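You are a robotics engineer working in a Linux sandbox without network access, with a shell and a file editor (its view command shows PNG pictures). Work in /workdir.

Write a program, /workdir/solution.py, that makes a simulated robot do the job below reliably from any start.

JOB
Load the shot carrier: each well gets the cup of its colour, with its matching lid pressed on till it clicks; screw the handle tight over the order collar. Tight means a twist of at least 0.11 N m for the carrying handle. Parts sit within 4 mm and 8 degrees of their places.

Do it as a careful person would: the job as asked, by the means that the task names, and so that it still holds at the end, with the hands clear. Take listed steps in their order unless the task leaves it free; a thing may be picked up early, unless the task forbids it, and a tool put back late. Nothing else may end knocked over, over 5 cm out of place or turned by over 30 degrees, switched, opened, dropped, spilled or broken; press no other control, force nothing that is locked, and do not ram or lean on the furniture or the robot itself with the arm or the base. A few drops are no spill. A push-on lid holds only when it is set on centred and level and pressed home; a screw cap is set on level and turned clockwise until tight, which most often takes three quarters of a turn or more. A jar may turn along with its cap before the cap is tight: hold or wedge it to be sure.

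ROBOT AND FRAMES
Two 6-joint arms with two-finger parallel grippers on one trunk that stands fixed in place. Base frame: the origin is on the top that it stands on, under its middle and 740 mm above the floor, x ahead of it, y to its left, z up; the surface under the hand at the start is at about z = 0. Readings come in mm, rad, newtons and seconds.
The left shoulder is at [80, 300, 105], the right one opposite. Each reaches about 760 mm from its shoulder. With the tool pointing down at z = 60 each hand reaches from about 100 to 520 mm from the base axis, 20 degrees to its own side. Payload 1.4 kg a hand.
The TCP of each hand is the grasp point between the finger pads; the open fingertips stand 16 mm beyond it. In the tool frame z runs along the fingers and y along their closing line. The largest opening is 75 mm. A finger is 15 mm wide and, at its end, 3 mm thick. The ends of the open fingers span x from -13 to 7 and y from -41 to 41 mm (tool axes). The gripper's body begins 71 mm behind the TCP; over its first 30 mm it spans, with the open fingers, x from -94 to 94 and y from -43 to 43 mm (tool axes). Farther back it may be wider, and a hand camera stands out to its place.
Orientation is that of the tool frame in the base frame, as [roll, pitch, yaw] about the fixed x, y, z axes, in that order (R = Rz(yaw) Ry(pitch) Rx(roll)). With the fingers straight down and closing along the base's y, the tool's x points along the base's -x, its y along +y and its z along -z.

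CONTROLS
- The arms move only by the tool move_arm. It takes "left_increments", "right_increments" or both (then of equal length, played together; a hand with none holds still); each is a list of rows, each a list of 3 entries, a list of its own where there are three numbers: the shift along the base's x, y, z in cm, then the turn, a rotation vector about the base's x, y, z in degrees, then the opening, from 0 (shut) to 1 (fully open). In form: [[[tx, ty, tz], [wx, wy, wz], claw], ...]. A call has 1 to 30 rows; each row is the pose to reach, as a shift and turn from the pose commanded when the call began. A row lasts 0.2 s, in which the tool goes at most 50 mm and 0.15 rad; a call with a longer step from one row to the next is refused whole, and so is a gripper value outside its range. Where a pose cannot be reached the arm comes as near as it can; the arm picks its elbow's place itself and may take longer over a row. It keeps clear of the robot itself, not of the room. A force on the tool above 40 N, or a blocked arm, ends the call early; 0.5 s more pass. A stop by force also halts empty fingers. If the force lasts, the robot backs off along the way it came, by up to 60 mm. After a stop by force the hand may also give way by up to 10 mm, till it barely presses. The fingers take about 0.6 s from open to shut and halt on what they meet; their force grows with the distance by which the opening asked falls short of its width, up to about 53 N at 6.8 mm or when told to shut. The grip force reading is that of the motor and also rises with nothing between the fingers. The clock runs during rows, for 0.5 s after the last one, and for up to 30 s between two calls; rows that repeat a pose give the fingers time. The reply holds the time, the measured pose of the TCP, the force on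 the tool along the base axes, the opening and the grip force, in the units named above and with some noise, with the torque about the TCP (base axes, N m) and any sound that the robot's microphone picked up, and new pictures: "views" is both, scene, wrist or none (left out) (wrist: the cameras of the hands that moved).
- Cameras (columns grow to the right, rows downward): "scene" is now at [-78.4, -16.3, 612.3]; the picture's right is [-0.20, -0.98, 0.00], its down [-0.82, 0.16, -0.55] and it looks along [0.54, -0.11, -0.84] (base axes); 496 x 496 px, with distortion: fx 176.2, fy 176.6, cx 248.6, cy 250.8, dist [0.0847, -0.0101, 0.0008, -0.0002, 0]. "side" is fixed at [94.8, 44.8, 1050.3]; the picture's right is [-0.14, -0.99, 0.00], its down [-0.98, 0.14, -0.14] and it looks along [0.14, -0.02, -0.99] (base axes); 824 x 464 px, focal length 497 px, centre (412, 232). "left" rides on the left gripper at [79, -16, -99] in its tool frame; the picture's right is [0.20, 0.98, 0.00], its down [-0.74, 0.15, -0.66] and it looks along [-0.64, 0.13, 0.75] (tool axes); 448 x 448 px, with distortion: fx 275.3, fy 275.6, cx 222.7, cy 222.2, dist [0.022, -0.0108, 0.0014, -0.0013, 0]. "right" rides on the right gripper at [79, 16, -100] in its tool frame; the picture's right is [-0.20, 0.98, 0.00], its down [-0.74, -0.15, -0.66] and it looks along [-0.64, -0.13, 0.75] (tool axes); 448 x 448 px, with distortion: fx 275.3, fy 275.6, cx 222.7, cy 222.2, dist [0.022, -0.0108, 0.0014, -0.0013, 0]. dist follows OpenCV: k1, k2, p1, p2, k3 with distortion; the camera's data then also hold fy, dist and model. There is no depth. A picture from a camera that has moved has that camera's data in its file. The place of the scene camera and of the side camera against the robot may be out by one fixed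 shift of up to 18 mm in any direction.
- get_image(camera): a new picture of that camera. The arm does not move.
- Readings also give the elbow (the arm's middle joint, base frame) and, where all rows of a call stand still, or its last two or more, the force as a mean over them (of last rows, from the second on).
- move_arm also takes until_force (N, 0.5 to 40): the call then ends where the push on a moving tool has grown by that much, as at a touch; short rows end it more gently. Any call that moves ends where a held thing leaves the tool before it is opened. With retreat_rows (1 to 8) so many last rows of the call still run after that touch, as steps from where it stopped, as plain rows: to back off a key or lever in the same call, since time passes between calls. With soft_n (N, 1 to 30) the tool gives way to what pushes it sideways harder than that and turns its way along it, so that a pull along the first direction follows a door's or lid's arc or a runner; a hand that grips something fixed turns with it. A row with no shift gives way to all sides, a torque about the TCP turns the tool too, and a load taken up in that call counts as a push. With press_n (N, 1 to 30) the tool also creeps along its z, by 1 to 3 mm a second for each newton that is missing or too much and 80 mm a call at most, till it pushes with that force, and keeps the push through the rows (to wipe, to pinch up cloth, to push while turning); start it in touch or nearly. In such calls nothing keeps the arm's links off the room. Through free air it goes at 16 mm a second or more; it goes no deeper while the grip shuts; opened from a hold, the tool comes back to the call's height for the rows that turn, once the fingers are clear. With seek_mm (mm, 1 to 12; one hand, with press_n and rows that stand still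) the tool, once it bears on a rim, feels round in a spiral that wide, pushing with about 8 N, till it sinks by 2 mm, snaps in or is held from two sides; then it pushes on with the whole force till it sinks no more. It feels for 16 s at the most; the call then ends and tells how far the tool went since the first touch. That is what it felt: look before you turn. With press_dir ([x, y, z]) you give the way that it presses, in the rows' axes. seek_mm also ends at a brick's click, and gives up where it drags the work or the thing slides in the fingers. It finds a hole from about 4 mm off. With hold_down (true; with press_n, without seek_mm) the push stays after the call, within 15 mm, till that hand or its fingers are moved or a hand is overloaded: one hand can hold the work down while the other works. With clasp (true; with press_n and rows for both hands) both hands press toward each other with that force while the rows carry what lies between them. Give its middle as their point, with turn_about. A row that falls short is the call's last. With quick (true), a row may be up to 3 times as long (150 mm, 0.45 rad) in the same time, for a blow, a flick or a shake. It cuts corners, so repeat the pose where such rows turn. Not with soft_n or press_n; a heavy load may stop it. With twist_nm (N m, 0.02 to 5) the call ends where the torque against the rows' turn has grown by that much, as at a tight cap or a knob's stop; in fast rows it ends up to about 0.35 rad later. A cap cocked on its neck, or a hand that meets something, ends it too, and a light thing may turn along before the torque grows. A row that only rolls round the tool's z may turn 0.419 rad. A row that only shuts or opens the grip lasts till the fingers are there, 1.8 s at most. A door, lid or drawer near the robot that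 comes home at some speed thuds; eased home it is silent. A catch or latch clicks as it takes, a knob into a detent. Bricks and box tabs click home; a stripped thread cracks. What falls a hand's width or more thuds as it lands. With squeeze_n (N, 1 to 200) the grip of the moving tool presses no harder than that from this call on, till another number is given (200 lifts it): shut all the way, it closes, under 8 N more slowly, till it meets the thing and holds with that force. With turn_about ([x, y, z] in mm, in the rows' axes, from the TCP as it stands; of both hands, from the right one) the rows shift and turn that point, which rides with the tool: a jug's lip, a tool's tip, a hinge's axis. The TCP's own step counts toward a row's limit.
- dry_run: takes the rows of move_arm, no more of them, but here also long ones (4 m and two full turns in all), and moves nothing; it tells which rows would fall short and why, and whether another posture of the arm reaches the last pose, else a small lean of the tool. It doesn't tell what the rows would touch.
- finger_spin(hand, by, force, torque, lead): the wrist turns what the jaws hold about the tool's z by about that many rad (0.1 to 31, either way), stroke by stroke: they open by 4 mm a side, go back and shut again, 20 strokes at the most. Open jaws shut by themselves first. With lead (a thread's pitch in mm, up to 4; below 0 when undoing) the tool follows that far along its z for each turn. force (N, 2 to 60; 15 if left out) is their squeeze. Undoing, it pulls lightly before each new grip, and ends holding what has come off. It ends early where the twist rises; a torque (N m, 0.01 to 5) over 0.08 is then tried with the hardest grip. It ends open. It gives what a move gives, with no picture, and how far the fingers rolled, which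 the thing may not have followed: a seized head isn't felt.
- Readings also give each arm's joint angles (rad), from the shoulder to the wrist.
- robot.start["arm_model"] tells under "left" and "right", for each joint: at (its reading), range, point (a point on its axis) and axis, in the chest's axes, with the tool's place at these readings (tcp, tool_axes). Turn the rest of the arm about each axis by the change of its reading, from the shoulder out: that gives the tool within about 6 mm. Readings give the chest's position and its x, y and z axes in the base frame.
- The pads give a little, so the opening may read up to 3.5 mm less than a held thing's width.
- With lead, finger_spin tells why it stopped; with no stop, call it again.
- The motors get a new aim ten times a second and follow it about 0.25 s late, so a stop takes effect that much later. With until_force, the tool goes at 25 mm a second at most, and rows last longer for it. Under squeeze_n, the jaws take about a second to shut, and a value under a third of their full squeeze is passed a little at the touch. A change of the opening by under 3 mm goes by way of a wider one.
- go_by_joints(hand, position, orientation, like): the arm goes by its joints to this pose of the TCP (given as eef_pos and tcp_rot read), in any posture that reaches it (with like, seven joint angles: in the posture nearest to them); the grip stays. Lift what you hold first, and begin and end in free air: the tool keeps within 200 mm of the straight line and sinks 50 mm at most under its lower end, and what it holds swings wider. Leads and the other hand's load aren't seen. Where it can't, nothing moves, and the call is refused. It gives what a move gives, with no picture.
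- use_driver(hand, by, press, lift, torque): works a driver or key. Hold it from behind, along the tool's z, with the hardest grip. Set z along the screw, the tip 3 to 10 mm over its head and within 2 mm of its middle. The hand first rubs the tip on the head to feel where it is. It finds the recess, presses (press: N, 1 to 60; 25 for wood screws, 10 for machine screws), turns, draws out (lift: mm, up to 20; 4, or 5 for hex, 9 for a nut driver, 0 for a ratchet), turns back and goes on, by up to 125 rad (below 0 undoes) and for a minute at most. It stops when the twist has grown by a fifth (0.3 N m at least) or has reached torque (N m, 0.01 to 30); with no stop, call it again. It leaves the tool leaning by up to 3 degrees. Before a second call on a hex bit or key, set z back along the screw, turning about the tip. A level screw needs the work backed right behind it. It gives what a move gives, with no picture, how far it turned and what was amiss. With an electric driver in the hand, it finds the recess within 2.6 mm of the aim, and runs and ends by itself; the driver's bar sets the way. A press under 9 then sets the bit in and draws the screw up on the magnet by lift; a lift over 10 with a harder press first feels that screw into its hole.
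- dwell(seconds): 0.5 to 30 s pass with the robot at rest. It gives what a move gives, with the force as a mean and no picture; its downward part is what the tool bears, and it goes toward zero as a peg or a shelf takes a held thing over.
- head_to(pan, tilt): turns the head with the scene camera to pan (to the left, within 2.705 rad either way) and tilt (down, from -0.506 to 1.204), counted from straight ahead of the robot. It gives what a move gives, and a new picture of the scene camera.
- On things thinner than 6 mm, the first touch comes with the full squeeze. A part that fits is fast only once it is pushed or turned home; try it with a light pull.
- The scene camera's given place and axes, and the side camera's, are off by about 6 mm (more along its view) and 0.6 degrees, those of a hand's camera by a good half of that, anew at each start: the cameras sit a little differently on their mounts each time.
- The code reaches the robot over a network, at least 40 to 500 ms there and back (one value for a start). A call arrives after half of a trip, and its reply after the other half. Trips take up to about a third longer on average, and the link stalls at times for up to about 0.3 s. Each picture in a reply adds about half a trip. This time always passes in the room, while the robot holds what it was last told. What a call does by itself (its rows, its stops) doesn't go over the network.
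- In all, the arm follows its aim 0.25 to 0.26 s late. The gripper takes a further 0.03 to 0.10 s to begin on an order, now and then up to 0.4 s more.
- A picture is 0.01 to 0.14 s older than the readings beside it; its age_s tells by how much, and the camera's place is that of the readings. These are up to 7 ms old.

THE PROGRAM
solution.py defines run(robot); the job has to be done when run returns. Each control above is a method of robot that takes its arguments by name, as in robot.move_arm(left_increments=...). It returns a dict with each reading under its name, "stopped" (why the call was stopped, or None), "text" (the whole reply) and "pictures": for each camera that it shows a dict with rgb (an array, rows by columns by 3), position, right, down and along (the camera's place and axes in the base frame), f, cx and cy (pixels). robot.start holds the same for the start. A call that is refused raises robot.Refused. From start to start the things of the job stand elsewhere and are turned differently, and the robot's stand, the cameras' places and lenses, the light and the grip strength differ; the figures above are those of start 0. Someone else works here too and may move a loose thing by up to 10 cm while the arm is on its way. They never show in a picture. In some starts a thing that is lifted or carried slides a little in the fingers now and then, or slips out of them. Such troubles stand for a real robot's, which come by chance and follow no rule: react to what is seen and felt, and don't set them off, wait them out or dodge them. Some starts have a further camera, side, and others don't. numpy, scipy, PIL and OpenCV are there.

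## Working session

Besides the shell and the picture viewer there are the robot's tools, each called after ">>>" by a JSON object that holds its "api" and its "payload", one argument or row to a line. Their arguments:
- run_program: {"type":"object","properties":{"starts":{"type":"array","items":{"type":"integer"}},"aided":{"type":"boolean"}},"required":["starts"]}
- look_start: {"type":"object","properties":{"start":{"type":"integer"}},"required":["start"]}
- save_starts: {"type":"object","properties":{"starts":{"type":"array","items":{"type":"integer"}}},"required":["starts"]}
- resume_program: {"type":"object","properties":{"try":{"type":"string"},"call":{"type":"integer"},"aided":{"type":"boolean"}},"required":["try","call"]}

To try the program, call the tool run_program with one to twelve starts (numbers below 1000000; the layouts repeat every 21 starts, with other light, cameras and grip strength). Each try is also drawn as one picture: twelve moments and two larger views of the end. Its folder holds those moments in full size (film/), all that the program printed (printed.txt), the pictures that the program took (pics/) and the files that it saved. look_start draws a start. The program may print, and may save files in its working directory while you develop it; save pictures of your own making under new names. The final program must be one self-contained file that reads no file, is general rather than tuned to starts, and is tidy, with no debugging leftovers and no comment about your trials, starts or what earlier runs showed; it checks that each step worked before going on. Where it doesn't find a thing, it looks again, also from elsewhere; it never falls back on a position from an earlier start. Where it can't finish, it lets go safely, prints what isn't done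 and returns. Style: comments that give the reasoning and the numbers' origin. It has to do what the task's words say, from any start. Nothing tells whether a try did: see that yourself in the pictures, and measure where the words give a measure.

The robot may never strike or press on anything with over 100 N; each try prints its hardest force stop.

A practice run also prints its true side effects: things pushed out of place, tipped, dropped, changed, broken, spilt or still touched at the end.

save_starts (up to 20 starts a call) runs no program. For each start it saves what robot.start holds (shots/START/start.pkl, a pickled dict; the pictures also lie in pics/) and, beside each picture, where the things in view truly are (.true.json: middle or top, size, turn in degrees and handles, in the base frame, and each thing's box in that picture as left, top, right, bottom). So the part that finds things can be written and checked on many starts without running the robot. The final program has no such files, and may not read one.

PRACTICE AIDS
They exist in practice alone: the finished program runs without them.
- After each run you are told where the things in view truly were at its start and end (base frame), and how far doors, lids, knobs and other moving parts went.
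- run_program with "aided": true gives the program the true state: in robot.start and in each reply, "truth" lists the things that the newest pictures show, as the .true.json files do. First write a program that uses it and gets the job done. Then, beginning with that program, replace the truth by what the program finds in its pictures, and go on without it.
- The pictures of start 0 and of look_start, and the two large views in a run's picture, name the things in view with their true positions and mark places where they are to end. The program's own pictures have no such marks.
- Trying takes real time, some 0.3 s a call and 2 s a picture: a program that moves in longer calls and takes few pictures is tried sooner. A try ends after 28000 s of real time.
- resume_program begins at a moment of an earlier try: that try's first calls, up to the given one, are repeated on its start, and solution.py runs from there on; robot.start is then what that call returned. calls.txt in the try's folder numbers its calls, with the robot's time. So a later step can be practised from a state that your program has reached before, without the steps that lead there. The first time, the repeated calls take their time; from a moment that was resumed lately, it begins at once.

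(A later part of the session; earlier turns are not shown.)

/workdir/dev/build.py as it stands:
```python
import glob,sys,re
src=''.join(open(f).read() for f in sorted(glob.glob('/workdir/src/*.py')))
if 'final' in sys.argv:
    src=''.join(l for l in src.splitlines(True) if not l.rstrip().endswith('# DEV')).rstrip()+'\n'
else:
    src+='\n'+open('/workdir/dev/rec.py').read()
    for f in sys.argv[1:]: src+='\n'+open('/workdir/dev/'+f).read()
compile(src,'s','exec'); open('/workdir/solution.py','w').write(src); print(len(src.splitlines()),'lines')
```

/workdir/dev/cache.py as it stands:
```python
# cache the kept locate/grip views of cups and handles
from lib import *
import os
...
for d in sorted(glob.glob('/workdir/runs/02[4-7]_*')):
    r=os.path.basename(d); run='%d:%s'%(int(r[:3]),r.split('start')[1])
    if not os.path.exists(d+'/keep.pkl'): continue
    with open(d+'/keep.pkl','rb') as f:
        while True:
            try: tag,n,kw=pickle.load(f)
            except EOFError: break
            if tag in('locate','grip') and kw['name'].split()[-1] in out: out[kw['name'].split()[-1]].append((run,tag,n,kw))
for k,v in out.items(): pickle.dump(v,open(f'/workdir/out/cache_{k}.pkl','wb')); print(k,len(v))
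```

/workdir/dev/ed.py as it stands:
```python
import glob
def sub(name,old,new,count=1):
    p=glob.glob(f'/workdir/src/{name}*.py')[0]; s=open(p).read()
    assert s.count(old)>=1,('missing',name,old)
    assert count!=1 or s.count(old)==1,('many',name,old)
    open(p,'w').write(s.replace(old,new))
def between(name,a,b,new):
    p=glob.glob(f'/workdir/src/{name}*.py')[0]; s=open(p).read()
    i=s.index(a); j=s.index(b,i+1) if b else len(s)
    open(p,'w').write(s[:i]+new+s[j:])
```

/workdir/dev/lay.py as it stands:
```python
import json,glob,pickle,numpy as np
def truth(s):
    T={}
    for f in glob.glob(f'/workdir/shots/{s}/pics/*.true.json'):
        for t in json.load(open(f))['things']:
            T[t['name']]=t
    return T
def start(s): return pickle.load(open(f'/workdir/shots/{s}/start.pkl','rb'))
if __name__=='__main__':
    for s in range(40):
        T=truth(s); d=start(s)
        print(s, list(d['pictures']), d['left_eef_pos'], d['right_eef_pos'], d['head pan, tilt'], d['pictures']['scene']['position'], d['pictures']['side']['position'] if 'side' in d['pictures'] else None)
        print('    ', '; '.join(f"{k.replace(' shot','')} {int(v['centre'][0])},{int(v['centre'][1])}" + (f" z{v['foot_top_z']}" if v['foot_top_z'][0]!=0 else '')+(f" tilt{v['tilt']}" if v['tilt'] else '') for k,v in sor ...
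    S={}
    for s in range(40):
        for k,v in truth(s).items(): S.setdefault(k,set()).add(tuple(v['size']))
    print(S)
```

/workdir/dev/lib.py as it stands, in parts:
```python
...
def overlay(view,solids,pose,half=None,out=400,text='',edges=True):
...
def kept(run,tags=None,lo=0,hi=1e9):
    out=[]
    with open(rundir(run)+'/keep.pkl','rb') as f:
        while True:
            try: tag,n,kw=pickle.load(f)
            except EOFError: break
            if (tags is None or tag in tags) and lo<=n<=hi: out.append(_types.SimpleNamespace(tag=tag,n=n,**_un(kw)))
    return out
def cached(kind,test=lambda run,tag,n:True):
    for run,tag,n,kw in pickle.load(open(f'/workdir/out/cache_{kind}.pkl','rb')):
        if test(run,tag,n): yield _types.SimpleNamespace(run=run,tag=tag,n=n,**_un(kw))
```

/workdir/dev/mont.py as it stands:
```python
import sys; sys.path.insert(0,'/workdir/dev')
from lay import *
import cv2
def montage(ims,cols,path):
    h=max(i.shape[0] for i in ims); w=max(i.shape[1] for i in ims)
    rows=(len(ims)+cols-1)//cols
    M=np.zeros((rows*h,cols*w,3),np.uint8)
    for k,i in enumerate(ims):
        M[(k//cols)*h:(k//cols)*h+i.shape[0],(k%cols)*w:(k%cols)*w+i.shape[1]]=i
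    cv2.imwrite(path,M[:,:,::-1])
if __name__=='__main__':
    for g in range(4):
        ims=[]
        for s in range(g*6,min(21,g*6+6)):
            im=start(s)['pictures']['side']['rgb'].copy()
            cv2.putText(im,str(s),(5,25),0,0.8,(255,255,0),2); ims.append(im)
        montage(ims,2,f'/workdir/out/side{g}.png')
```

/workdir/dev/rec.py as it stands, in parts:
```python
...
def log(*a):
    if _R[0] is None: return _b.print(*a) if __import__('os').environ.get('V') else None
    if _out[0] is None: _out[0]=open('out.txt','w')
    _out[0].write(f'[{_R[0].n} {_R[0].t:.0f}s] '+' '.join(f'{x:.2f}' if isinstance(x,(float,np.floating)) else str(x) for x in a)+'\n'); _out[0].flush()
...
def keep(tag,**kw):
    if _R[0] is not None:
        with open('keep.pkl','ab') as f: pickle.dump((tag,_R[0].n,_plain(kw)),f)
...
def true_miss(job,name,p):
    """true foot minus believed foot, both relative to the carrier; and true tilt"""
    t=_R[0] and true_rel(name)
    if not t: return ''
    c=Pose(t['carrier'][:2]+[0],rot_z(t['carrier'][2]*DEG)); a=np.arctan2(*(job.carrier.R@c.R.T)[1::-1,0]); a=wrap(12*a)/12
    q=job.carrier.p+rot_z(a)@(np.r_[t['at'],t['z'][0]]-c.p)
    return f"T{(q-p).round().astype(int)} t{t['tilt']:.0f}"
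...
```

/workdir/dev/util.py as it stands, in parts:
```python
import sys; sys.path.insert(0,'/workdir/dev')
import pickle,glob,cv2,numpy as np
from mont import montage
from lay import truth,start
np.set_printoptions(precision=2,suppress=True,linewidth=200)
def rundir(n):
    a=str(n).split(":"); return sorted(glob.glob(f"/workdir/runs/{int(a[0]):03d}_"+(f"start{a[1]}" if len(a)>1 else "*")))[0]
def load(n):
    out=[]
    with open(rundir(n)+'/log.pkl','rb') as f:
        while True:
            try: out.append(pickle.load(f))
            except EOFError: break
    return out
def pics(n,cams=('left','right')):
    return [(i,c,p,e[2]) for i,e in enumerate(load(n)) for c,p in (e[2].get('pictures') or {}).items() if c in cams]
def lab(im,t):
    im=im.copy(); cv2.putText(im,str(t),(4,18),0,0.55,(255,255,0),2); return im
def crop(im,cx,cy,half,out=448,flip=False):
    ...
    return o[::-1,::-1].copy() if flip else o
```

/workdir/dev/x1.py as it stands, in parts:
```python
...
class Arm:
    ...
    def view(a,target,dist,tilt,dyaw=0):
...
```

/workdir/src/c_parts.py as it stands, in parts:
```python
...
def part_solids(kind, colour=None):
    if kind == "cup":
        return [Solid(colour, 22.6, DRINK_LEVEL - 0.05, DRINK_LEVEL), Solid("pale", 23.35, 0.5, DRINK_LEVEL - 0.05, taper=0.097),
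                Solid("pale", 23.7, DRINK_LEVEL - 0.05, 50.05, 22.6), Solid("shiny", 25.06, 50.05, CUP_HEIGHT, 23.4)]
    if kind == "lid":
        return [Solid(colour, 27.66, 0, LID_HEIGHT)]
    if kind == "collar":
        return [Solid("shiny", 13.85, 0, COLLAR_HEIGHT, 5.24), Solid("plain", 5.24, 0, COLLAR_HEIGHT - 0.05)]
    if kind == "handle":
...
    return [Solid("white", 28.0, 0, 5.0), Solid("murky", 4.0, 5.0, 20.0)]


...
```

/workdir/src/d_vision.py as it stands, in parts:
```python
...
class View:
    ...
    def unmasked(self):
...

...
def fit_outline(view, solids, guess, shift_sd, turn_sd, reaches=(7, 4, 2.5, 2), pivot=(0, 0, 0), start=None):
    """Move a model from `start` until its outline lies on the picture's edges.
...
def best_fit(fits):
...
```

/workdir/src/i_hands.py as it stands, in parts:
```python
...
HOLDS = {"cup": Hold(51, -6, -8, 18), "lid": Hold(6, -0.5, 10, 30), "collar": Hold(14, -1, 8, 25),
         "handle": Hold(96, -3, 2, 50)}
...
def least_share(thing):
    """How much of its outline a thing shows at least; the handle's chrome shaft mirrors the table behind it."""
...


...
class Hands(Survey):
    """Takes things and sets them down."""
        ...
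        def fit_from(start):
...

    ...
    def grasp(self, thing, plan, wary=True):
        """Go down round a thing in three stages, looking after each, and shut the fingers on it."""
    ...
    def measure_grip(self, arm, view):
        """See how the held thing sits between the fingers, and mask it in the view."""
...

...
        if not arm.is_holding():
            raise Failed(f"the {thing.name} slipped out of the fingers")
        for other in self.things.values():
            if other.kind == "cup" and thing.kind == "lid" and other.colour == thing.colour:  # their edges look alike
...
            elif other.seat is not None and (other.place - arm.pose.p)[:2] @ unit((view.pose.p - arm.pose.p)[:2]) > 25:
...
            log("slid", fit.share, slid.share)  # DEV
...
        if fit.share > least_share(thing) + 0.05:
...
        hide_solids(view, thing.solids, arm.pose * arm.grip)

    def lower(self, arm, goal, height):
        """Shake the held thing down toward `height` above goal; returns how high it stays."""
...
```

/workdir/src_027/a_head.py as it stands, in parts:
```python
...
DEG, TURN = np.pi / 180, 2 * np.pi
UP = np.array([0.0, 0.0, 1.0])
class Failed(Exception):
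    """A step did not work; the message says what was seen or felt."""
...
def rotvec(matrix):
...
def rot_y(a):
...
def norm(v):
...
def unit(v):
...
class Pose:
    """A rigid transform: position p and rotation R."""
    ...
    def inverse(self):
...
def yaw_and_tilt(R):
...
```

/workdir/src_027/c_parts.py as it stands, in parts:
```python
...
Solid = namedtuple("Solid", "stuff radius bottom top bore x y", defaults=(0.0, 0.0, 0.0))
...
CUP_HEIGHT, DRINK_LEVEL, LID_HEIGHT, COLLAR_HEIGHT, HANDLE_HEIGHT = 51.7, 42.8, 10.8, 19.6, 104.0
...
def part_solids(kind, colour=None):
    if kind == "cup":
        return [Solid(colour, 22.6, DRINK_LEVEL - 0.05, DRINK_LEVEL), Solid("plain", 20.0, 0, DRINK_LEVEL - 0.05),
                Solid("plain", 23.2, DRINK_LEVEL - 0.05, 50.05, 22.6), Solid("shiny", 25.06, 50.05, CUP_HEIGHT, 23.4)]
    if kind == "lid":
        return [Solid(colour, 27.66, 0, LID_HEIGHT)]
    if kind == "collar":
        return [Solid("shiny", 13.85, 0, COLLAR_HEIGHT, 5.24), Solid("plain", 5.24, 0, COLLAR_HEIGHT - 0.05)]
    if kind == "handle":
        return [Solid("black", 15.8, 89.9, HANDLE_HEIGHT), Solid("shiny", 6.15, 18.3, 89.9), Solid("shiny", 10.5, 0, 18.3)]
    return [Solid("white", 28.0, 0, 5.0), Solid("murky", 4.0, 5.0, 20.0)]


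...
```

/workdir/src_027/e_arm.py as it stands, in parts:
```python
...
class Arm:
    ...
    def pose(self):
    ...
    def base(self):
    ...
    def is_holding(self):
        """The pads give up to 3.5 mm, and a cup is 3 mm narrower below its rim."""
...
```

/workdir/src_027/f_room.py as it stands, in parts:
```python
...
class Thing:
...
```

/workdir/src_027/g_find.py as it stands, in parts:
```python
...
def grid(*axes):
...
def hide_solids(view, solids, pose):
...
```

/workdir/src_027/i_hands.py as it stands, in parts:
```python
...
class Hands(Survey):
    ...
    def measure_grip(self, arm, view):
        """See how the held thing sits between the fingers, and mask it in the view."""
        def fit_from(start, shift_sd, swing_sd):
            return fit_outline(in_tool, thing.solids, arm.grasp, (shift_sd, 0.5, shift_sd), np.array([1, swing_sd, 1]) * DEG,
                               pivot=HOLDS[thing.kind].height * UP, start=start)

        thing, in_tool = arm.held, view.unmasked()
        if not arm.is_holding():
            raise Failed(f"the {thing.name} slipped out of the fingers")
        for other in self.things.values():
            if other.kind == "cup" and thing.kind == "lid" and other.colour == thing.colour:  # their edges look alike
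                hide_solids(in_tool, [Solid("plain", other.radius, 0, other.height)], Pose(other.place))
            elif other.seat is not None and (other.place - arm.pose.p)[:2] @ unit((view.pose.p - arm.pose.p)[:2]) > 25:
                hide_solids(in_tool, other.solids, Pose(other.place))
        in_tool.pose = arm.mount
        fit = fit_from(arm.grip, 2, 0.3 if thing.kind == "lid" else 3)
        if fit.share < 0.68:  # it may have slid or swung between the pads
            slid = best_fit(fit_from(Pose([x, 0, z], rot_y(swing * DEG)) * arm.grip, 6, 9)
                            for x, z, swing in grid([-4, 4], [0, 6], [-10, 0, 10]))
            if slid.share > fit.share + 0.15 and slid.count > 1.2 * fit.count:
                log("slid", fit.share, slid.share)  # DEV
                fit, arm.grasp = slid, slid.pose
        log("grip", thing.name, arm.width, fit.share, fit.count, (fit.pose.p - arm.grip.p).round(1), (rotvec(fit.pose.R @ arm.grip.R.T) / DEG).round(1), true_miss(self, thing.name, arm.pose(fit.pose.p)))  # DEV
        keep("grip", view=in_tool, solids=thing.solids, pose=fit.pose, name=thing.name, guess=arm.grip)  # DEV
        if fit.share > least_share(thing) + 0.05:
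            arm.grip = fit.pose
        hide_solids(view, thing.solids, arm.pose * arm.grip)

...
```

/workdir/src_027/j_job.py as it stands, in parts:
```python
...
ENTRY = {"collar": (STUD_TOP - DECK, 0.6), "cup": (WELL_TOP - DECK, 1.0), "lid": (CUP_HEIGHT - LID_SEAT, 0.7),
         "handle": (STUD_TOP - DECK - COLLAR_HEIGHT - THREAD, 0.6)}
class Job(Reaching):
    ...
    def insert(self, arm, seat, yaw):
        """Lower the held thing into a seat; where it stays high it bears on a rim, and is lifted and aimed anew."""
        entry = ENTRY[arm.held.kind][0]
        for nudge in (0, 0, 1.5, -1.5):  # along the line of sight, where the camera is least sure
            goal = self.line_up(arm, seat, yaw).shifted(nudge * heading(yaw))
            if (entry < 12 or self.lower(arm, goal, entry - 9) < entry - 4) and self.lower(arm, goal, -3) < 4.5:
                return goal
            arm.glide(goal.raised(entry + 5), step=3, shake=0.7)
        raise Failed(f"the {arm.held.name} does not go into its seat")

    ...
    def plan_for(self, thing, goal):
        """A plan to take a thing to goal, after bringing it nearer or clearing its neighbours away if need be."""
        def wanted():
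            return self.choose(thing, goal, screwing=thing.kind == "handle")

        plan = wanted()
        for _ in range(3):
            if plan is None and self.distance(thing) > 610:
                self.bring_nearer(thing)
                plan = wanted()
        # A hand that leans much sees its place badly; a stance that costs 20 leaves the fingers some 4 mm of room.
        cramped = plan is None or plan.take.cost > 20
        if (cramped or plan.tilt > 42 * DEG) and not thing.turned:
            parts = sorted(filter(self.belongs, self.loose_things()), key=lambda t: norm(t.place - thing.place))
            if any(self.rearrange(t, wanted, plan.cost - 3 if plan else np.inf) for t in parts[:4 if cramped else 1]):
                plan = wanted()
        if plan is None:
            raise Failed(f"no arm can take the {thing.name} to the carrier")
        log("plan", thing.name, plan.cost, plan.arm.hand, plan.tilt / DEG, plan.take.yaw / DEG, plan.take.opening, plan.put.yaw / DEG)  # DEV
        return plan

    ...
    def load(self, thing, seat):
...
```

View /workdir/out/m.png

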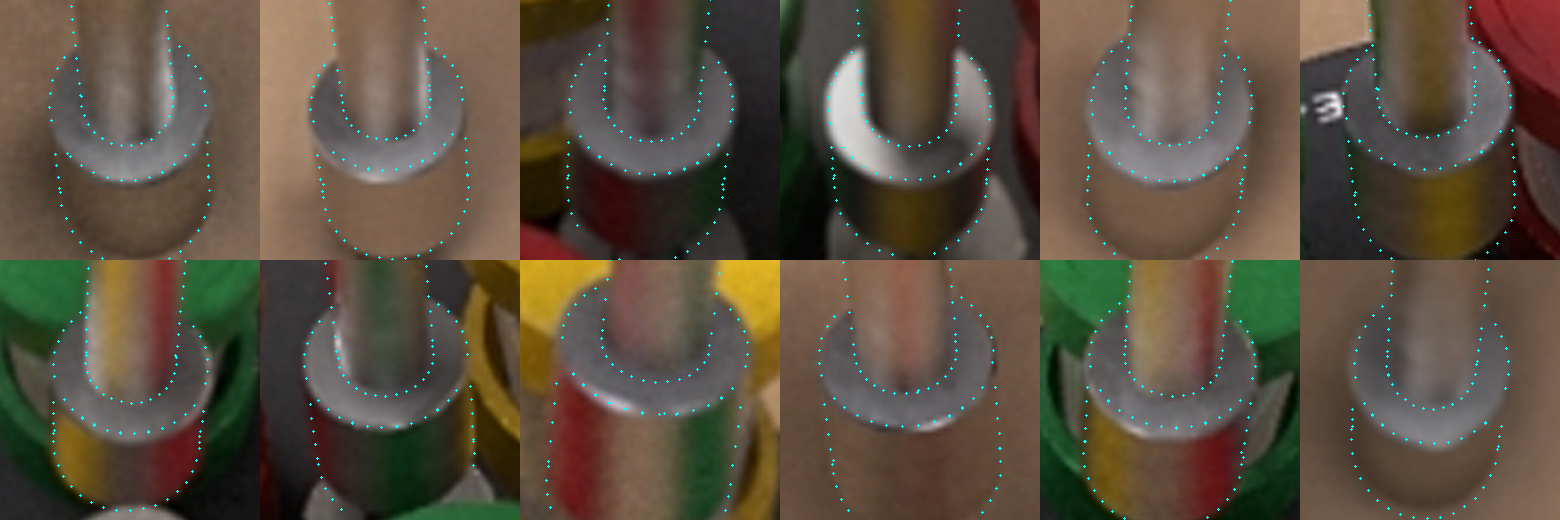

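```bash
cd /workdir/dev; cat > /tmp/e.py <<'E'
from ed import *
sub('c_','''        return [Solid("black", 15.8, 89.9, HANDLE_HEIGHT), Solid("shiny", 6.15, 18.3, 89.9), Solid("shiny", 10.5, 0, 18.3)]''',
'''        return [Solid("black", 15.8, 89.9, HANDLE_HEIGHT), Solid("shiny", 6.0, 18.0, 89.9),
                Solid("pale", 10.6, 17.95, 18.0), Solid("shiny", 10.5, 0.7, 17.95)]''')
between('i_h','''        def fit_from(start, shift_sd, swing_sd):''','''        thing, in_tool = arm.held''','''        def fit_from(start, slide_sd, swing_sd):
            return fit_outline(held, thing.solids, Pose(), (2, 0.5, slide_sd), np.array([1, swing_sd, 1]) * DEG,
                               pivot=pivot.p, start=start)

''')
between('i_h','''        thing, in_tool = arm.held''','''        hide_solids(view, thing.solids, arm.pose * arm.grip)''','''        thing, held = arm.held, view.unmasked()
        if not arm.is_holding():
            raise Failed(f"the {thing.name} slipped out of the fingers")
        for other in self.things.values():
            if other.kind == "cup" and thing.kind == "lid" and other.colour == thing.colour:  # their edges look alike
                hide_solids(held, [Solid("plain", other.radius, 0, other.height)], Pose(other.place))
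            elif other.seat is not None and (other.place - arm.pose.p)[:2] @ unit((view.pose.p - arm.pose.p)[:2]) > 25:
                hide_solids(held, other.solids, Pose(other.place))
        held.pose, pivot = arm.grasp.inverse() * arm.mount, Pose(HOLDS[thing.kind].height * UP)
        fit = fit_from(arm.grasp.inverse() * arm.grip, 2, 0.3 if thing.kind == "lid" else 3)
        # It may also have slid down, or swung between the pads.
        slid = best_fit(fit_from(pivot * Pose(-down * UP, rot_y(swing * DEG)) * pivot.inverse(), 12, 5)
                        for down, swing in grid([0, 6, 12, 19], [-8, 0, 8])) if fit.share < 0.72 else fit
        grip = arm.grasp * fit.pose
        if slid.merit > fit.merit + 0.1 and slid.count > 1.15 * fit.count:
            log("slid", fit.share, slid.share)  # DEV
            fit, grip = slid, arm.grasp * slid.pose
            arm.grasp = grip
        log("grip", thing.name, arm.width, fit.share, fit.count, (grip.p - arm.grip.p).round(1), (rotvec(grip.R @ arm.grip.R.T) / DEG).round(1), true_miss(self, thing.name, arm.pose(grip.p)))  # DEV
        held.pose = arm.mount  # DEV
        keep("grip", view=held, solids=thing.solids, pose=grip, name=thing.name, guess=arm.grip)  # DEV
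        arm.last_share = fit.share  # DEV
        if fit.share > least_share(thing) + 0.05:
            arm.grip = grip
''')
E
PYTHONPATH=. python3 /tmp/e.py
sed -i "s/out={'cup':\[\],'handle':\[\]}/out={'cup':[],'handle':[],'lid':[],'collar':[]}/" cache.py; python3 cache.py
cat > t52.py <<'E'
# replay measure_grip on the cached views
from lib import *
import sys
for kind in sys.argv[1:]:
    seqs=[]
    for k in cached(kind):
        if k.tag=='locate' and k.span==15: seqs.append([])
        if k.tag=='grip' and seqs: seqs[-1].append(k)
    rows=[]
    for G in filter(None,seqs):
        w=G[0].name.split(); t=Thing(kind,w[0] if len(w)>1 else None,np.zeros(3)); g=G[0].guess
        arm=_types.SimpleNamespace(held=t,is_holding=lambda:True,grasp=g,grip=g,mount=G[0].view.pose,pose=Pose(),width=0)
        job=_types.SimpleNamespace(things={}); line=f'{G[0].run:7}{G[0].n:4} {t.name:11}{yaw_and_tilt(g.R.T)[1]/DEG:3.0f}'; odd=False
        for k in G[:7]:
            k.view.unmasked=lambda v=k.view:copy.copy(v); before=arm.grasp
            Hands.measure_grip(job,arm,k.view)
            d=g.R.T@(arm.grip.p-g.p); o=g.R.T@(k.pose.p-g.p); s=arm.grasp is not before
            odd|=s or norm(d-o)>3.5 or arm.last_share<0.55; rows.append([arm.last_share,*(d-o),*d])
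            line+=f' |{"S" if s else " "}{arm.last_share:.2f} {d[0]:.0f},{d[2]:.0f} ({o[0]:.0f},{o[2]:.0f})'
        if odd: print(line)
    a=np.array(rows); print(kind,len(a),np.percentile(a,[5,50,95],axis=0).round(2))
E
python3 t52.py handle collar > /tmp/a.txt & python3 t52.py cup lid > /tmp/b.txt; wait; cat /tmp/a.txt /tmp/b.txt | cut -c1-200
```

```text
cup 644
handle 270
lid 610
collar 223Traceback (most recent call last):
  File "/workdir/dev/t52.py", line 12, in <module>
    arm=_types.SimpleNamespace(held=t,is_holding=lambda:True,grasp=g,grip=g,mount=G[0].view.pose,pose=Pose(),width=0)
        ^^^^^^
NameError: name '_types' is not defined. Did you mean: 'type'?
Traceback (most recent call last):
  File "/workdir/dev/t52.py", line 12, in <module>
    arm=_types.SimpleNamespace(held=t,is_holding=lambda:True,grasp=g,grip=g,mount=G[0].view.pose,pose=Pose(),width=0)
        ^^^^^^
NameError: name '_types' is not defined. Did you mean: 'type'?
```

```bash
cd /workdir/dev; sed -i 's/^import sys/import sys,types as _types/' t52.py; python3 t52.py handle collar > /tmp/a.txt & python3 t52.py cup lid > /tmp/b.txt; wait; cat /tmp/a.txt /tmp/b.txt | cut -c1-200
```

```text
25:26   253 handle      25 |S0.81 -0,-19 (1,-19) | 0.77 -1,-19 (1,-19) | 0.78 -1,-19 (0,-19) | 0.75 -1,-19 (0,-19) | 0.74 -1,-19 (0,-19) | 0.79 -1,-19 (0,-19) | 0.76 -1,-19 (0,-19)
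27:109  251 handle      30 |S0.72 2,-21 (4,-21)
27:109  273 handle      30 | 0.69 -1,2 (0,1) | 0.71 -1,1 (1,1) | 0.69 -2,2 (16,0) | 0.71 -1,2 (16,-0) | 0.73 -1,2 (16,-0) | 0.74 -1,2 (16,-0) | 0.73 -1,2 (16,-0)
handle 166 [[ 0.65 -2.57 -0.32  0.12 -3.08 -0.82 -2.44]
 [ 0.76 -1.2   0.09  0.34 -0.9   0.14  0.84]
 [ 0.86 -0.64  0.44  1.09  0.74  0.96  2.24]]
collar 136 [[ 0.77 -0.05 -0.03 -0.04 -0.86 -2.65 -2.77]
 [ 0.87  0.   -0.    0.   -0.27 -0.34  0.03]
 [ 0.93  0.06  0.02  0.04  0.97  0.38  0.78]]
25:23   155 yellow cup  30 | 0.85 2,-1 (-2,1) | 0.83 1,-0 (0,-0) | 0.85 -1,0 (0,-0) | 0.87 -1,0 (1,-0)
25:40   140 yellow cup  35 | 0.80 -0,0 (-1,0) | 0.85 -1,0 (-1,0) | 0.84 -5,1 (-1,0) | 0.87 -4,1 (-1,0)
26:22   214 yellow cup  39 | 0.74 -1,-1 (-1,-0) | 0.81 -1,-0 (3,-1) | 0.72 -1,-0 (-5,-1) | 0.52 -6,0 (-4,-1) | 0.57 -6,1 (-2,-1) |S0.70 -1,-10 (0,-1) | 0.62 -1,-10 (1,-1)
26:33    94 red cup     20 | 0.72 4,-1 (-1,1) | 0.88 1,-0 (1,-0) | 0.80 1,-0 (1,-0) | 0.82 1,-0 (1,-0)
26:56   135 red cup     15 | 0.71 2,-2 (-1,0) | 0.90 -1,-0 (-1,0) | 0.89 -1,-0 (-1,0)
27:105   96 yellow cup  40 | 0.77 -7,3 (5,2) | 0.84 -8,3 (-7,2) |S0.87 -10,1 (-10,2) | 0.79 -15,3 (15,1) | 0.87 -13,4 (16,2) | 0.45 -13,4 (11,-5) | 0.41 -13,4 (12,-3)
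27:111  157 red cup     10 |S0.87 3,-10 (0,-8) | 0.91 1,-8 (0,-8) | 0.95 0,-8 (-0,-8) | 0.94 1,-8 (0,-8)
cup 354 [[ 0.74 -1.73 -0.37 -1.09 -3.69 -1.7  -2.08]
 [ 0.86 -0.17 -0.02  0.04  0.14  0.21 -0.13]
 [ 0.93  2.31  0.41  0.6   2.73  1.81  1.92]]
26:56   232 green lid   25 | 0.92 1,-0 (0,-0) |S0.75 -1,-0 (-1,-0) | 0.73 -1,-0 (-1,-1) | 0.74 -1,-0 (-1,-0)
lid 355 [[ 0.78 -0.16 -0.05 -0.1  -1.25 -2.4  -1.17]
 [ 0.91 -0.    0.    0.   -0.03 -0.37 -0.08]
 [ 0.96  0.17  0.07  0.1   1.5   0.69  0.69]]
```

```bash
cd /workdir/dev; cat > t53.py <<'E'
# bias of the handle models while it is on the thread
from lib import *
new=part_solids('handle'); old=[new[0],Solid("shiny", 6.15, 18.3, 89.9), Solid("shiny", 10.5, 0, 18.3)]
alt=[new[0],Solid("shiny", 6.0, 17.4, 89.9),Solid("pale", 10.6, 17.35, 17.4), Solid("shiny", 10.5, 0, 17.35)]
A=[]
for run in ['27:%d'%s for s in (105,106,107,108,110,111,112,113,114,115,116)]+['26:22','26:33','26:39','26:56']:
    ks=kept(run,['screw','grip'],200); s=[k for k in ks if k.tag=='screw'][-1]; g=[k for k in ks if k.tag=='grip'][-1]
    rows=[]
    for k in kept(run,['carrier'],s.n+25,s.n+70)[::2]:
        v=k.view.unmasked(); tool=v.pose*g.view.pose.inverse(); base=tool*g.pose; v.pose=base.inverse()*v.pose; r=[]
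        for sol in (old,new,alt):
            f=fit_outline(v,sol,Pose(),(2,.5,2),np.array([1,3,1])*DEG,pivot=96*UP); p=(base*f.pose).p
            r+=list(base.R.T@(p-k.pose(37*UP)))+[f.share]
        rows.append(r)
    m=np.median(rows,0); A.append(m); print(run,s.hand[0],round(yaw_and_tilt(g.pose.R.T)[1]/DEG),m.round(1))
print(np.mean(A,0),np.std(A,0),sep='\n')
E
python3 t53.py; ./o 26:22 settle | awk '/^\[214/{f=1} f' | grep -E "grip|lower" | head -9 | cut -c1-140; python3 - <<'E'
E
cat > t54.py <<'E'
from lib import *
ims=[]
for k in cached('cup',lambda r,t,n:r=='26:22' and t=='grip' and 213<n<229):
    ims.append(overlay(k.view,part_solids('cup','yellow'),k.pose,half=85,out=380,text=str(k.n),edges=False))
montage(ims,4,'../out/m.png')
E
python3 t54.py
```

```text
27:105 r 25 [ 1.2  0.1  0.3  0.7 -0.4  0.3  0.6  0.7  0.1  0.2  0.8  0.7]
27:106 r 24 [ 1.7 -0.2  0.2  0.7 -0.1  0.1  0.3  0.7  0.4 -0.   0.4  0.8]
27:107 l 39 [1.5 0.8 0.5 0.6 0.3 0.6 0.9 0.6 0.8 0.5 0.9 0.6]
27:108 r 19 [ 1.3 -0.1 -0.2  0.7 -0.2  0.1  0.   0.8  0.3  0.   0.   0.8]
27:110 r 25 [ 1.2 -0.4  0.2  0.7 -0.3 -0.1  0.4  0.7  0.3 -0.2  0.4  0.7]
27:111 l 24 [ 1.7  0.3 -0.1  0.7  2.1  0.1  0.1  0.7  0.9  0.1  0.2  0.8]
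27:112 l 32 [-0.8 -0.2  1.3  0.6 -1.1 -0.2  1.3  0.7 -0.4 -0.1  1.3  0.7]
27:113 l 32 [ 0.5  0.5  0.6  0.7 -0.3  0.1  0.9  0.7  0.2  0.2  0.9  0.7]
27:114 l 19 [ 0.2  0.3 -0.1  0.7 -0.7  0.3  0.2  0.8 -0.2  0.3  0.2  0.8]
27:115 r 28 [ 1.4 -0.3  0.1  0.7 -0.3 -0.1  0.5  0.7  0.3 -0.2  0.4  0.7]
27:116 r 24 [ 0.4  0.1  0.1  0.7 -0.8  0.3  0.5  0.7 -0.3  0.2  0.5  0.7]
26:22 r 25 [ 3.  -0.8  0.4  0.7 -0.4 -0.1  0.5  0.7  0.1 -0.1  0.6  0.7]
26:33 r 14 [ 0.1  0.3  0.   0.7 -0.2  0.4  0.1  0.8  0.2  0.3  0.   0.8]
26:39 l 14 [ 1.2  0.2  0.   0.8  0.1 -0.3  0.3  0.8  0.6 -0.2  0.1  0.8]
26:56 r 32 [-11.7   1.   -1.    0.4 -10.    1.3  -2.    0.4 -11.4   1.4  -0.6   0.4]
[ 0.19  0.1   0.14  0.68 -0.83  0.17  0.31  0.7  -0.53  0.16  0.41  0.72]
[3.29 0.44 0.47 0.09 2.55 0.38 0.7  0.1  2.93 0.4  0.44 0.1 ]
[214 583s] grip yellow cup 47.40 0.68 88 [0.9 -0.4 -0.2] [-0.1 2.4 0.1] T[-1 -2 -2] t0
[216 589s] grip yellow cup 47.40 0.79 81 [-2.5 -0.4 2.3] [-0.1 -0.4 0.1] T[-4 -4 -2] t2
[218 594s] grip yellow cup 47.40 0.86 56 [6.7 1.3 -4.5] [-0.6 9.5 0.6] T[1 2 -1] t2
[220 599s] grip yellow cup 47.40 0.86 61 [-0.9 -0.3 0.4] [0.1 -1.3 -0.1] T[-3 -3 -6] t11
[222 603s] grip yellow cup 47.40 0.92 80 [-1.8 -0.4 1.5] [0. -0.8 -0. ] T[-5 -3 -5] t10
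[224 608s] grip yellow cup 47.40 0.83 96 [-2.1 -0.1 1.2] [0.1 -1.9 -0.1] T[-6 -3 -6] t9
[226 612s] grip yellow cup 47.40 0.80 82 [-0.3 -0.5 0.5] [0.7 0.4 -0.7] T[-7 -4 -5] t8
[227 616s] lowered to 7.00 [1.8 -1. 7.7] [-4.7, -1.3, -2.4] T[-4 -2 3] t8
[228 619s] lowered to -3 [4.1 -0.9 2.6] [-3.2, -1.3, 0.3] T[-3 -2 -2] t8
```

View /workdir/out/m.png

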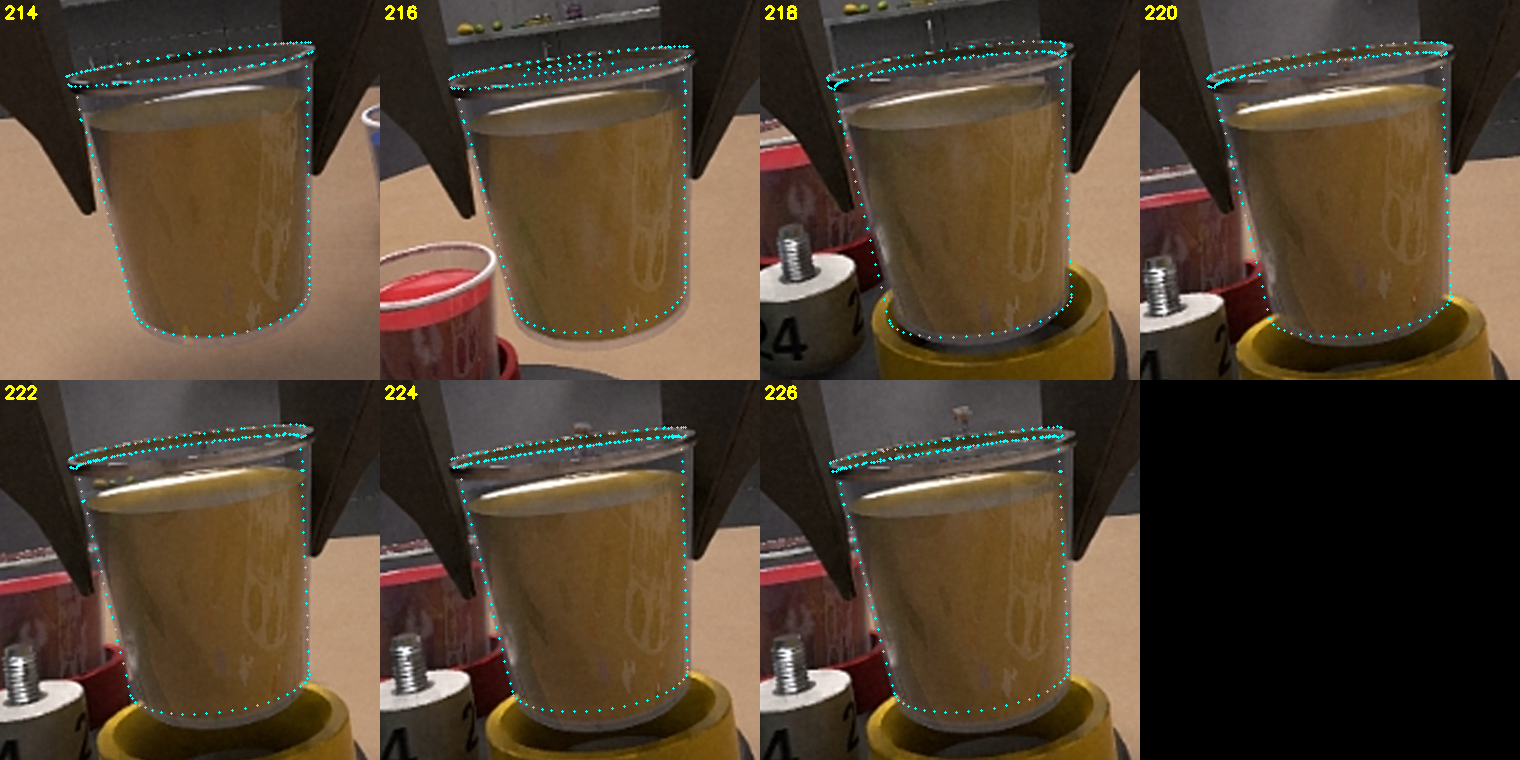

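```bash
cd /workdir/dev; cat > /tmp/e.py <<'E'
from ed import *
sub('c_','''Solid("shiny", 6.0, 18.0, 89.9),
                Solid("pale", 10.6, 17.95, 18.0), Solid("shiny", 10.5, 0.7, 17.95)]''','''Solid("shiny", 6.0, 17.6, 89.9),
                Solid("pale", 10.6, 17.55, 17.6), Solid("shiny", 10.5, 0.2, 17.55)]''')
sub('i_h','if slid.merit > fit.merit + 0.1 and slid.count > 1.15 * fit.count:','if slid.merit > max(fit.merit + 0.1, least_share(thing) + 0.3) and slid.count > 1.15 * fit.count:')
sub('j_','plan.tilt > 42 * DEG','plan.tilt > 32 * DEG')
E
PYTHONPATH=. python3 /tmp/e.py; ./o 26:56 settle | awk '/plan handle/{f=1} f' | grep -v carrier | cut -c1-130 | head -36; cd ..; for f in runs/02[4-7]_*/out.txt; do awk '/plan handle/{f=1} f' $f | grep "lowered to -3" | sed 's/  */ /g; s/.*lowered to -3 //' | cut -d']' -f1 | awk '{printf "%s ", $NF}'; done
```

```text
[247 607s] plan handle 21.11 right 35.00 20.51 56.00 76.12
[249 612s] locate handle 0.77 102 [0.3 -7.7 -0.9] [423.3 -178.7 -0.9] T[1 7 1] t0
[251 616s] locate handle 0.67 91 [0.1 -0. -0.5] [423.4 -178.8 -1.4] T[1 7 1] t0
[253 621s] locate handle 0.68 104 [0.3 1. -1.1] [423.7 -177.8 -2.4] T[0 6 2] t0
[253 621s] grasp miss [1.24 0.92 -0.44]
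[255 625s] gripped 30.00 52.50
[257 627s] grip handle 30.00 0.58 88 [-0.2 -0.1 -2. ] [-0.9 -1.5 0.6] T[2 5 0] t2
[259 634s] grip handle 30.00 0.69 105 [-0.3 0.2 -1.7] [-0.2 -1.3 0.2] T[5 -7 -4] t3
[259 634s] line up [3.6 8.2 -35.1]
[261 639s] grip handle 30.00 0.64 90 [1.4 0.2 -1.5] [0. 0.5 -0. ] T[3 6 -5] t4
[261 639s] line up [1.6 2.3 -10. ]
[263 643s] grip handle 30.00 0.61 93 [-0.8 -0.3 0.9] [0.2 -0.2 -0.1] T[1 3 -5] t2
[263 643s] line up [-0.6 -1.4 -14.4]
[265 648s] grip handle 30.00 0.65 100 [-0.1 -0.1 0.2] [0. -0. -0.] T[2 3 -4] t3
[265 648s] line up [-0.4 -0.9 -17.2]
[267 652s] grip handle 30.00 0.60 89 [-0. -0.1 -0.1] [0. -0.1 -0. ] T[2 3 -4] t3
[267 652s] line up [0.8 -0.6 -12.9]
[269 656s] grip handle 30.00 0.65 100 [0. 0.1 -0.1] [-0. -0. 0.] T[2 3 -4] t3
[269 656s] line up [-1. 0.4 -16.3]
[270 661s] lowered to -3 [-6.9 2. 0.2] [0.8, 1.2, 3] T[0 0 -2] t0
[273 665s] screw 24 T 0.05 drag 0.23 lag 0.33 [0.6, 0.5, 3.1] z40 t0 y-106 c[454, -5, 4]
[275 668s] screw 48 T 0.03 drag 0.37 lag 0.08 [-3.2, -4.1, 2] z40 t0 y-130 c[454, -5, 4]
[277 671s] screw 72 T 0.08 drag 0.26 lag 0.50 [-1.1, -3, 2] z39 t0 y-154 c[454, -5, 4]
[279 674s] screw 89 T 0.07 drag 0.19 lag 0.10 [-4, -4.7, 1.8] z40 t0 y-172 c[454, -5, 4]
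[287 692s] screw 113 T 0.05 drag -0.01 lag -0.71 [2.5, -0.5, 6.2] z39 t0 y163 c[454, -5, 4]
[289 695s] screw 137 T 0.07 drag 0.28 lag -0.73 [-0.3, -3.5, 4.9] z39 t0 y139 c[454, -5, 4]
[291 698s] screw 161 T 0.07 drag 0.35 lag -0.12 [-3.8, -5, 2.5] z39 t0 y116 c[454, -5, 4]
[293 701s] screw 185 T 0.04 drag 0.27 lag -0.25 [-4.9, -4.7, 2.6] z39 t0 y91 c[454, -5, 4]
[295 703s] screw 189 T 0.01 drag 0.11 lag 0.09 [-4.6, -3.5, 4] z39 t0 y88 c[454, -5, 4]
[303 721s] screw 213 T 0.06 drag 0.07 lag -0.62 [1.3, -1.5, 6.8] z39 t0 y63 c[455, -5, 4]
[305 724s] screw 237 T 0.06 drag 0.31 lag -0.50 [-1.9, -4.1, 4] z39 t0 y39 c[455, -5, 4]
[307 727s] screw 261 T 0.11 drag 0.31 lag -0.01 [-1.2, -1.7, 6.5] z39 t0 y15 c[455, -5, 4]
[309 730s] screw 285 T 0.08 drag 0.35 lag -0.20 [-3.3, -4.6, 4.1] z39 t0 y-9 c[455, -5, 4]
[311 732s] screw 289 T 0.06 drag 0.08 lag -0.06 [-4.5, -4.3, 3.7] z39 t0 y-13 c[455, -5, 4]
[319 750s] screw 313 T 0.05 drag 0.05 lag -0.21 [2.1, -1.1, 8.2] z39 t0 y-38 c[455, -5, 4]
[321 753s] screw 337 T 0.03 drag 0.37 lag -0.39 [0.5, -2.5, 7.7] z39 t0 y-62 c[455, -5, 4]
-0.7 -1.3 -1.4 -1.4 -1.5 0.1 -1.1 -2.8 -0.2 -1.3 -1.3 -1.2 -0.8 -2.1 0.2 -0.7 -1.4 5.2 -3.3 -1.7 -3.7 -0.9 -1.8 -0.7 -1.7 -1.4 -0.7 -0.4 
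```

```bash
cd /workdir; grep -H -B4 -A3 -E "left the|leaves the|slipped|lost" runs/0[12]*/out.txt | grep -v settle | sed 's#runs/##; s#/out.txt##; s/  */ /g' | cut -c1-230 | head -40; cat dev/util.py | head -30
```

```text
025_start26-[426 938s] carrier 0.80 316 [-2. 3.7 0.5] [ 0.1 0. -1.3]
025_start26-[428 940s] carrier 0.87 303 [-0.6 1.3 -0.2] [ 0. 0.2 -0.5]
025_start26-[428 940s] screw 1117 T 0.36 drag 0.74 lag 2.22 [0.4, -2.1, 6.0] z36.0 t0 y76.0 c[409.0, -104.0, -178.0]
025_start26:[429 942s] ! move_arm {'stopped': 'stopped in row 4 (right hand): the held thing left the tool; the commanded pose is now the measured one', 'stopped in row 4 (right hand)': 'the held thing left the tool; the commanded
025_start26:[429 942s] FAILED the right arm did not get there: stopped in row 4 (right hand): the held thing left the tool; the commanded pose is now the measured one
025_start26-[436 956s] carrier 0.88 638 [ 1.9 -2.1 -0.6] [ 0.3 -0. -0.2]
025_start26-[436 956s] seated? handle 0.90 111 0.47 T[0 0 1] t0
025_start26-[436 956s] plan handle 13.94 right 25.00 28.19 56.00 88.19
--
026_start22-[193 532s] locate yellow cup 0.81 107 [-2.4 0.4 1.4] [620.7 -85. 1.6] T[ 1 -2 -2] t0
026_start22-[193 532s] grasp miss [-1.29 0.88 4.31]
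026_start22-[195 539s] gripped 47.40 16.20
026_start22:[196 541s] ! move_arm {'stopped': 'stopped in row 4 (right hand): the held thing left the tool; the commanded pose is now the measured one', 'stopped in row 4 (right hand)': 'the held thing left the tool; the commanded
026_start22:[196 541s] FAILED the right arm did not get there: stopped in row 4 (right hand): the held thing left the tool; the commanded pose is now the measured one
026_start22-[204 559s] seek yellow cup 0 3 [615. -70. 0.] 0.77 T[3 1 0] t0
026_start22-[204 559s] plan yellow cup 21.62 right 40.00 23.25 74.00 39.41
026_start22-[206 565s] locate yellow cup 0.83 115 [3.9 1.8 1.3] [619. -68.6 1.3] T[-1 -1 -1] t0
--
027_start106-[218 594s] locate handle 0.87 120 [-0.4 0.2 0.1] [ 100.7 -171.9 -0.6] T[-4 6 1] t0
027_start106-[218 594s] grasp miss [0.2 0.41 0.13]
027_start106-[219 596s] gripped 30.80 45.80
027_start106-[221 598s] grip handle 30.80 0.84 116 [-0. 0.5 0.4] [-0.7 0.4 0.1] T[-4 5 1] t0
027_start106:[222 600s] ! move_arm {'stopped': 'stopped in row 10 (right hand): the held thing left the tool; the commanded pose is now the measured one', 'stopped in row 10 (right hand)': 'the held thing left the tool; the comman
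027_start106:[222 600s] FAILED the right arm did not get there: stopped in row 10 (right hand): the held thing left the tool; the commanded pose is now the measured one
027_start106-[231 623s] seek handle 0 3 [ 99. -174. 0.] 0.77 T[-4 6 0] t0
027_start106-[242 660s] seek red lid 0 4 [ 85. -125. 0.] 0.96 T[-2 7 0] t0
027_start106-[242 660s] relay handle [ 210. -180. 0.] right 5.00
import sys; sys.path.insert(0,'/workdir/dev')
import pickle,glob,cv2,numpy as np
from mont import montage
from lay import truth,start
np.set_printoptions(precision=2,suppress=True,linewidth=200)
def rundir(n):
    a=str(n).split(":"); return sorted(glob.glob(f"/workdir/runs/{int(a[0]):03d}_"+(f"start{a[1]}" if len(a)>1 else "*")))[0]
def load(n):
    out=[]
    with open(rundir(n)+'/log.pkl','rb') as f:
        while True:
            try: out.append(pickle.load(f))
            except EOFError: break
    return out
def pics(n,cams=('left','right')):
    return [(i,c,p,e[2]) for i,e in enumerate(load(n)) for c,p in (e[2].get('pictures') or {}).items() if c in cams]
def lab(im,t):
    im=im.copy(); cv2.putText(im,str(t),(4,18),0,0.55,(255,255,0),2); return im
def crop(im,cx,cy,half,out=448,flip=False):
    M=np.array([[2*half/out,0,cx-half],[0,2*half/out,cy-half]],float)
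    o=cv2.warpAffine(im,M,(out,out),flags=cv2.INTER_CUBIC|cv2.WARP_INVERSE_MAP)
    return o[::-1,::-1].copy() if flip else o
```

```bash
cd /workdir/dev; cat > t55.py <<'E'
from lib import *
for run,lo,hi,name in (('27:106',219,225,'handle'),('26:22',195,198,'yellow'),('27:109',249,252,'handle'),('25:26',251,254,'handle'),('27:111',155,158,'red')):
    L=load(run); print(run)
    for i in range(lo,hi):
        n,kw,r,_=L[i]; h='left' if 'left_increments' in kw else 'right'
        T=[(t['centre'],t['foot_top_z'],t['tilt']) for t in r.get('truth') or [] if name in t['name'] and 'lid' not in t['name']]
        print('  ',i,r['t'],r[h+'_eef_pos'],r[h+'_grip_width'],r[h+'_grip_force'],len(kw.get(h+'_increments',[])),r.get('heard'),T[:1])
E
python3 t55.py; tail -12 ../runs/027_start106/printed.txt | cut -c1-300
```

```text
27:106
   219 595.6 [78.7, -147.6, 101.4] 30.8 45.8 3 None [([87.0, -161.0, 52.0], [0.0, 104.0], 0)]
   220 597.0 [78.9, -147.5, 129.0] 30.8 45.3 4 None [([87.0, -160.0, 79.0], [27.0, 131.0], 0)]
   221 597.8 [78.9, -147.5, 129.5] 30.8 45.3 1 None [([87.0, -160.0, 80.0], [28.0, 132.0], 0)]
   222 600.4 [94.9, -147.6, 180.0] 0.0 5.8 22 None [([85.0, -163.0, 52.0], [0.0, 104.0], 0)]
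   223 602.0 [94.2, -147.9, 179.4] 74.4 0.0 3 None [([85.0, -163.0, 52.0], [0.0, 104.0], 0)]
   224 606.0 [238.8, -239.9, 173.8] 74.4 0.0 17 None [([85.0, -163.0, 52.0], [0.0, 104.0], 0)]
26:22
   195 539.0 [625.6, -73.0, 59.8] 47.4 16.2 3 None [([624.0, -81.0, 26.0], [0.0, 52.0], 0)]
   196 541.4 [625.1, -71.8, 89.5] 27.4 0.2 4 None [([620.0, -63.0, 26.0], [0.0, 52.0], 0)]
   197 543.4 [623.5, -74.9, 161.0] 0.0 45.0 7 None [([620.0, -63.0, 26.0], [0.0, 52.0], 0)]
27:109
   249 646.9 [314.8, -32.7, 92.0] 30.7 46.4 3 None [([314.0, -20.0, 52.0], [0.0, 104.0], 0)]
   250 648.6 [313.2, -35.5, 117.6] 30.4 47.0 4 None [([311.0, -22.0, 56.0], [4.0, 108.0], 1)]
   251 649.5 [313.1, -35.0, 118.4] 30.4 47.1 1 None [([311.0, -22.0, 57.0], [5.0, 109.0], 1)]
25:26
   251 616.4 [296.4, -426.4, 95.8] 30.7 53.1 3 None [([299.0, -428.0, 52.0], [0.0, 104.0], 0)]
   252 617.8 [294.2, -424.7, 123.1] 30.3 53.0 4 None [([296.0, -426.0, 59.0], [7.0, 112.0], 1)]
   253 618.6 [294.0, -425.2, 122.9] 30.3 53.0 1 None [([296.0, -426.0, 59.0], [7.0, 112.0], 1)]
27:111
   155 421.3 [374.5, 196.1, 41.9] 47.9 14.8 3 None [([375.0, 191.0, 26.0], [0.0, 52.0], 0)]
   156 423.1 [373.0, 197.1, 69.7] 48.5 18.7 5 None [([374.0, 192.0, 45.0], [18.0, 72.0], 2)]
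   157 424.2 [373.0, 197.1, 69.6] 48.5 18.7 1 None [([374.0, 192.0, 45.0], [18.0, 72.0], 2)]
The carrier is loaded and its handle is tight.
```

```bash
cd /workdir/dev; cat > /tmp/e.py <<'E'
from ed import *
sub('i_h','''            arm.grip = grip
''','''            arm.grip = grip
            if fit.pose.p[2] < -13:
                raise Failed(f"the {thing.name} has slid to the fingertips")
''')
sub('j_','''        """Lower the held thing into a seat; where it stays high it bears on a rim, and is lifted and aimed anew."""
        entry = ENTRY[arm.held.kind][0]
''','''        """Lower the held thing into a seat.  Where it stays on a rim or sinks past the seat, it is lifted and aimed anew."""
        entry = ENTRY[arm.held.kind][0]
        beyond = 7 if arm.held.kind == "handle" else 3  # nothing but the thread would hold the handle up
''')
sub('j_','''            if (entry < 12 or self.lower(arm, goal, entry - 9) < entry - 4) and self.lower(arm, goal, -3) < 4.5:
''','''            entered = entry < 12 or self.lower(arm, goal, entry - 9) < entry - 4
            if entered and -5.5 < self.lower(arm, goal, -beyond) < 4.5:
''')
E
PYTHONPATH=. python3 /tmp/e.py; python3 build.py; timeout 560 python3 t41.py 2>&1 | tail -24 | cut -c1-220
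```

```text
1841 lines
0 r20/6 r30/7 r10/5 r10/5 r15/5 r15/5 r25/5 r25/5 9s
1 r20/7 r20/5 RELAY green cup[450. 150.] l15/5 SLIDE PINCH RELAY yellow cup[ 300. -120.] r10/5 RELAY handle[150. -30.] r20/6 r20/5 r15/5 r25/5 57s
2 r20/5 r10/5 l15/5 l30/5 r15/10 r10/5 r20/5 RELAY handle[ 180. -120.] r20/5 22s
3 r25/5 l10/5 r10/5 l10/5 l15/5 r15/5 r15/5 r15/5 9s
4 r20/5 r25/5 r10/5 r25/6 r20/5 r20/5 RELAY green lid[ 510. -360.] r15/5 r30/5 19s
5 r20/5 l20/6 r20/6 r20/6 r15/5 r15/5 l20/5 r25/5 9s
6 r20/7 l10/6 l10/5 l10/5 r15/5 r15/5 r15/5 l20/5 8s
7 l20/5 l15/5 l10/5 l10/5 r25/6 r15/6 l15/5 RELAY handle[150. -90.] l15/5 24s
8 l15/5 l15/5 l10/5 l15/5 l15/5 l15/5 l15/5 l30/7 8s
9 RELAY handle[390. 180.] l20/5 l5/6 r10/5 l5/6 r15/5 r15/5 r25/5 l15/5 23s
10 r15/5 r15/5 l20/5 l10/6 r15/5 l15/5 r15/5 r30/5 8s
11 r20/5 r10/5 r15/5 r25/5 r15/5 r15/5 PINCH r25/6 r25/5 6s
12 r25/5 r15/5 r20/6 l15/5 r15/6 r15/5 r15/5 r15/5 8s
13 r25/5 l15/5 l15/5 r20/5 r15/5 r25/5 l15/5 l30/5 8s
14 r25/5 l20/6 r15/5 r30/5 r15/5 r25/5 r25/5 r35/5 19s
15 r20/5 l25/5 r10/5 l15/5 r15/5 l15/5 r20/5 r30/5 8s
16 r15/5 l20/5 r20/5 r25/6 r15/5 r15/5 r15/10 r25/5 7s
17 r25/5 l20/5 l10/5 l20/5 r15/5 r15/6 r15/5 r15/5 7s
18 l25/5 l5/6 l10/6 l10/5 l15/5 l15/5 RELAY yellow lid[420.   0.] l15/5 RELAY handle[330. -30.] l15/5 33s
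19 r25/5 l20/6 l30/5 l15/5 r15/5 r15/5 l15/5 r25/5 8s
20 l25/5 l10/6 l20/5 r20/5 r15/6 r15/5 r15/5 l25/5 8s
```

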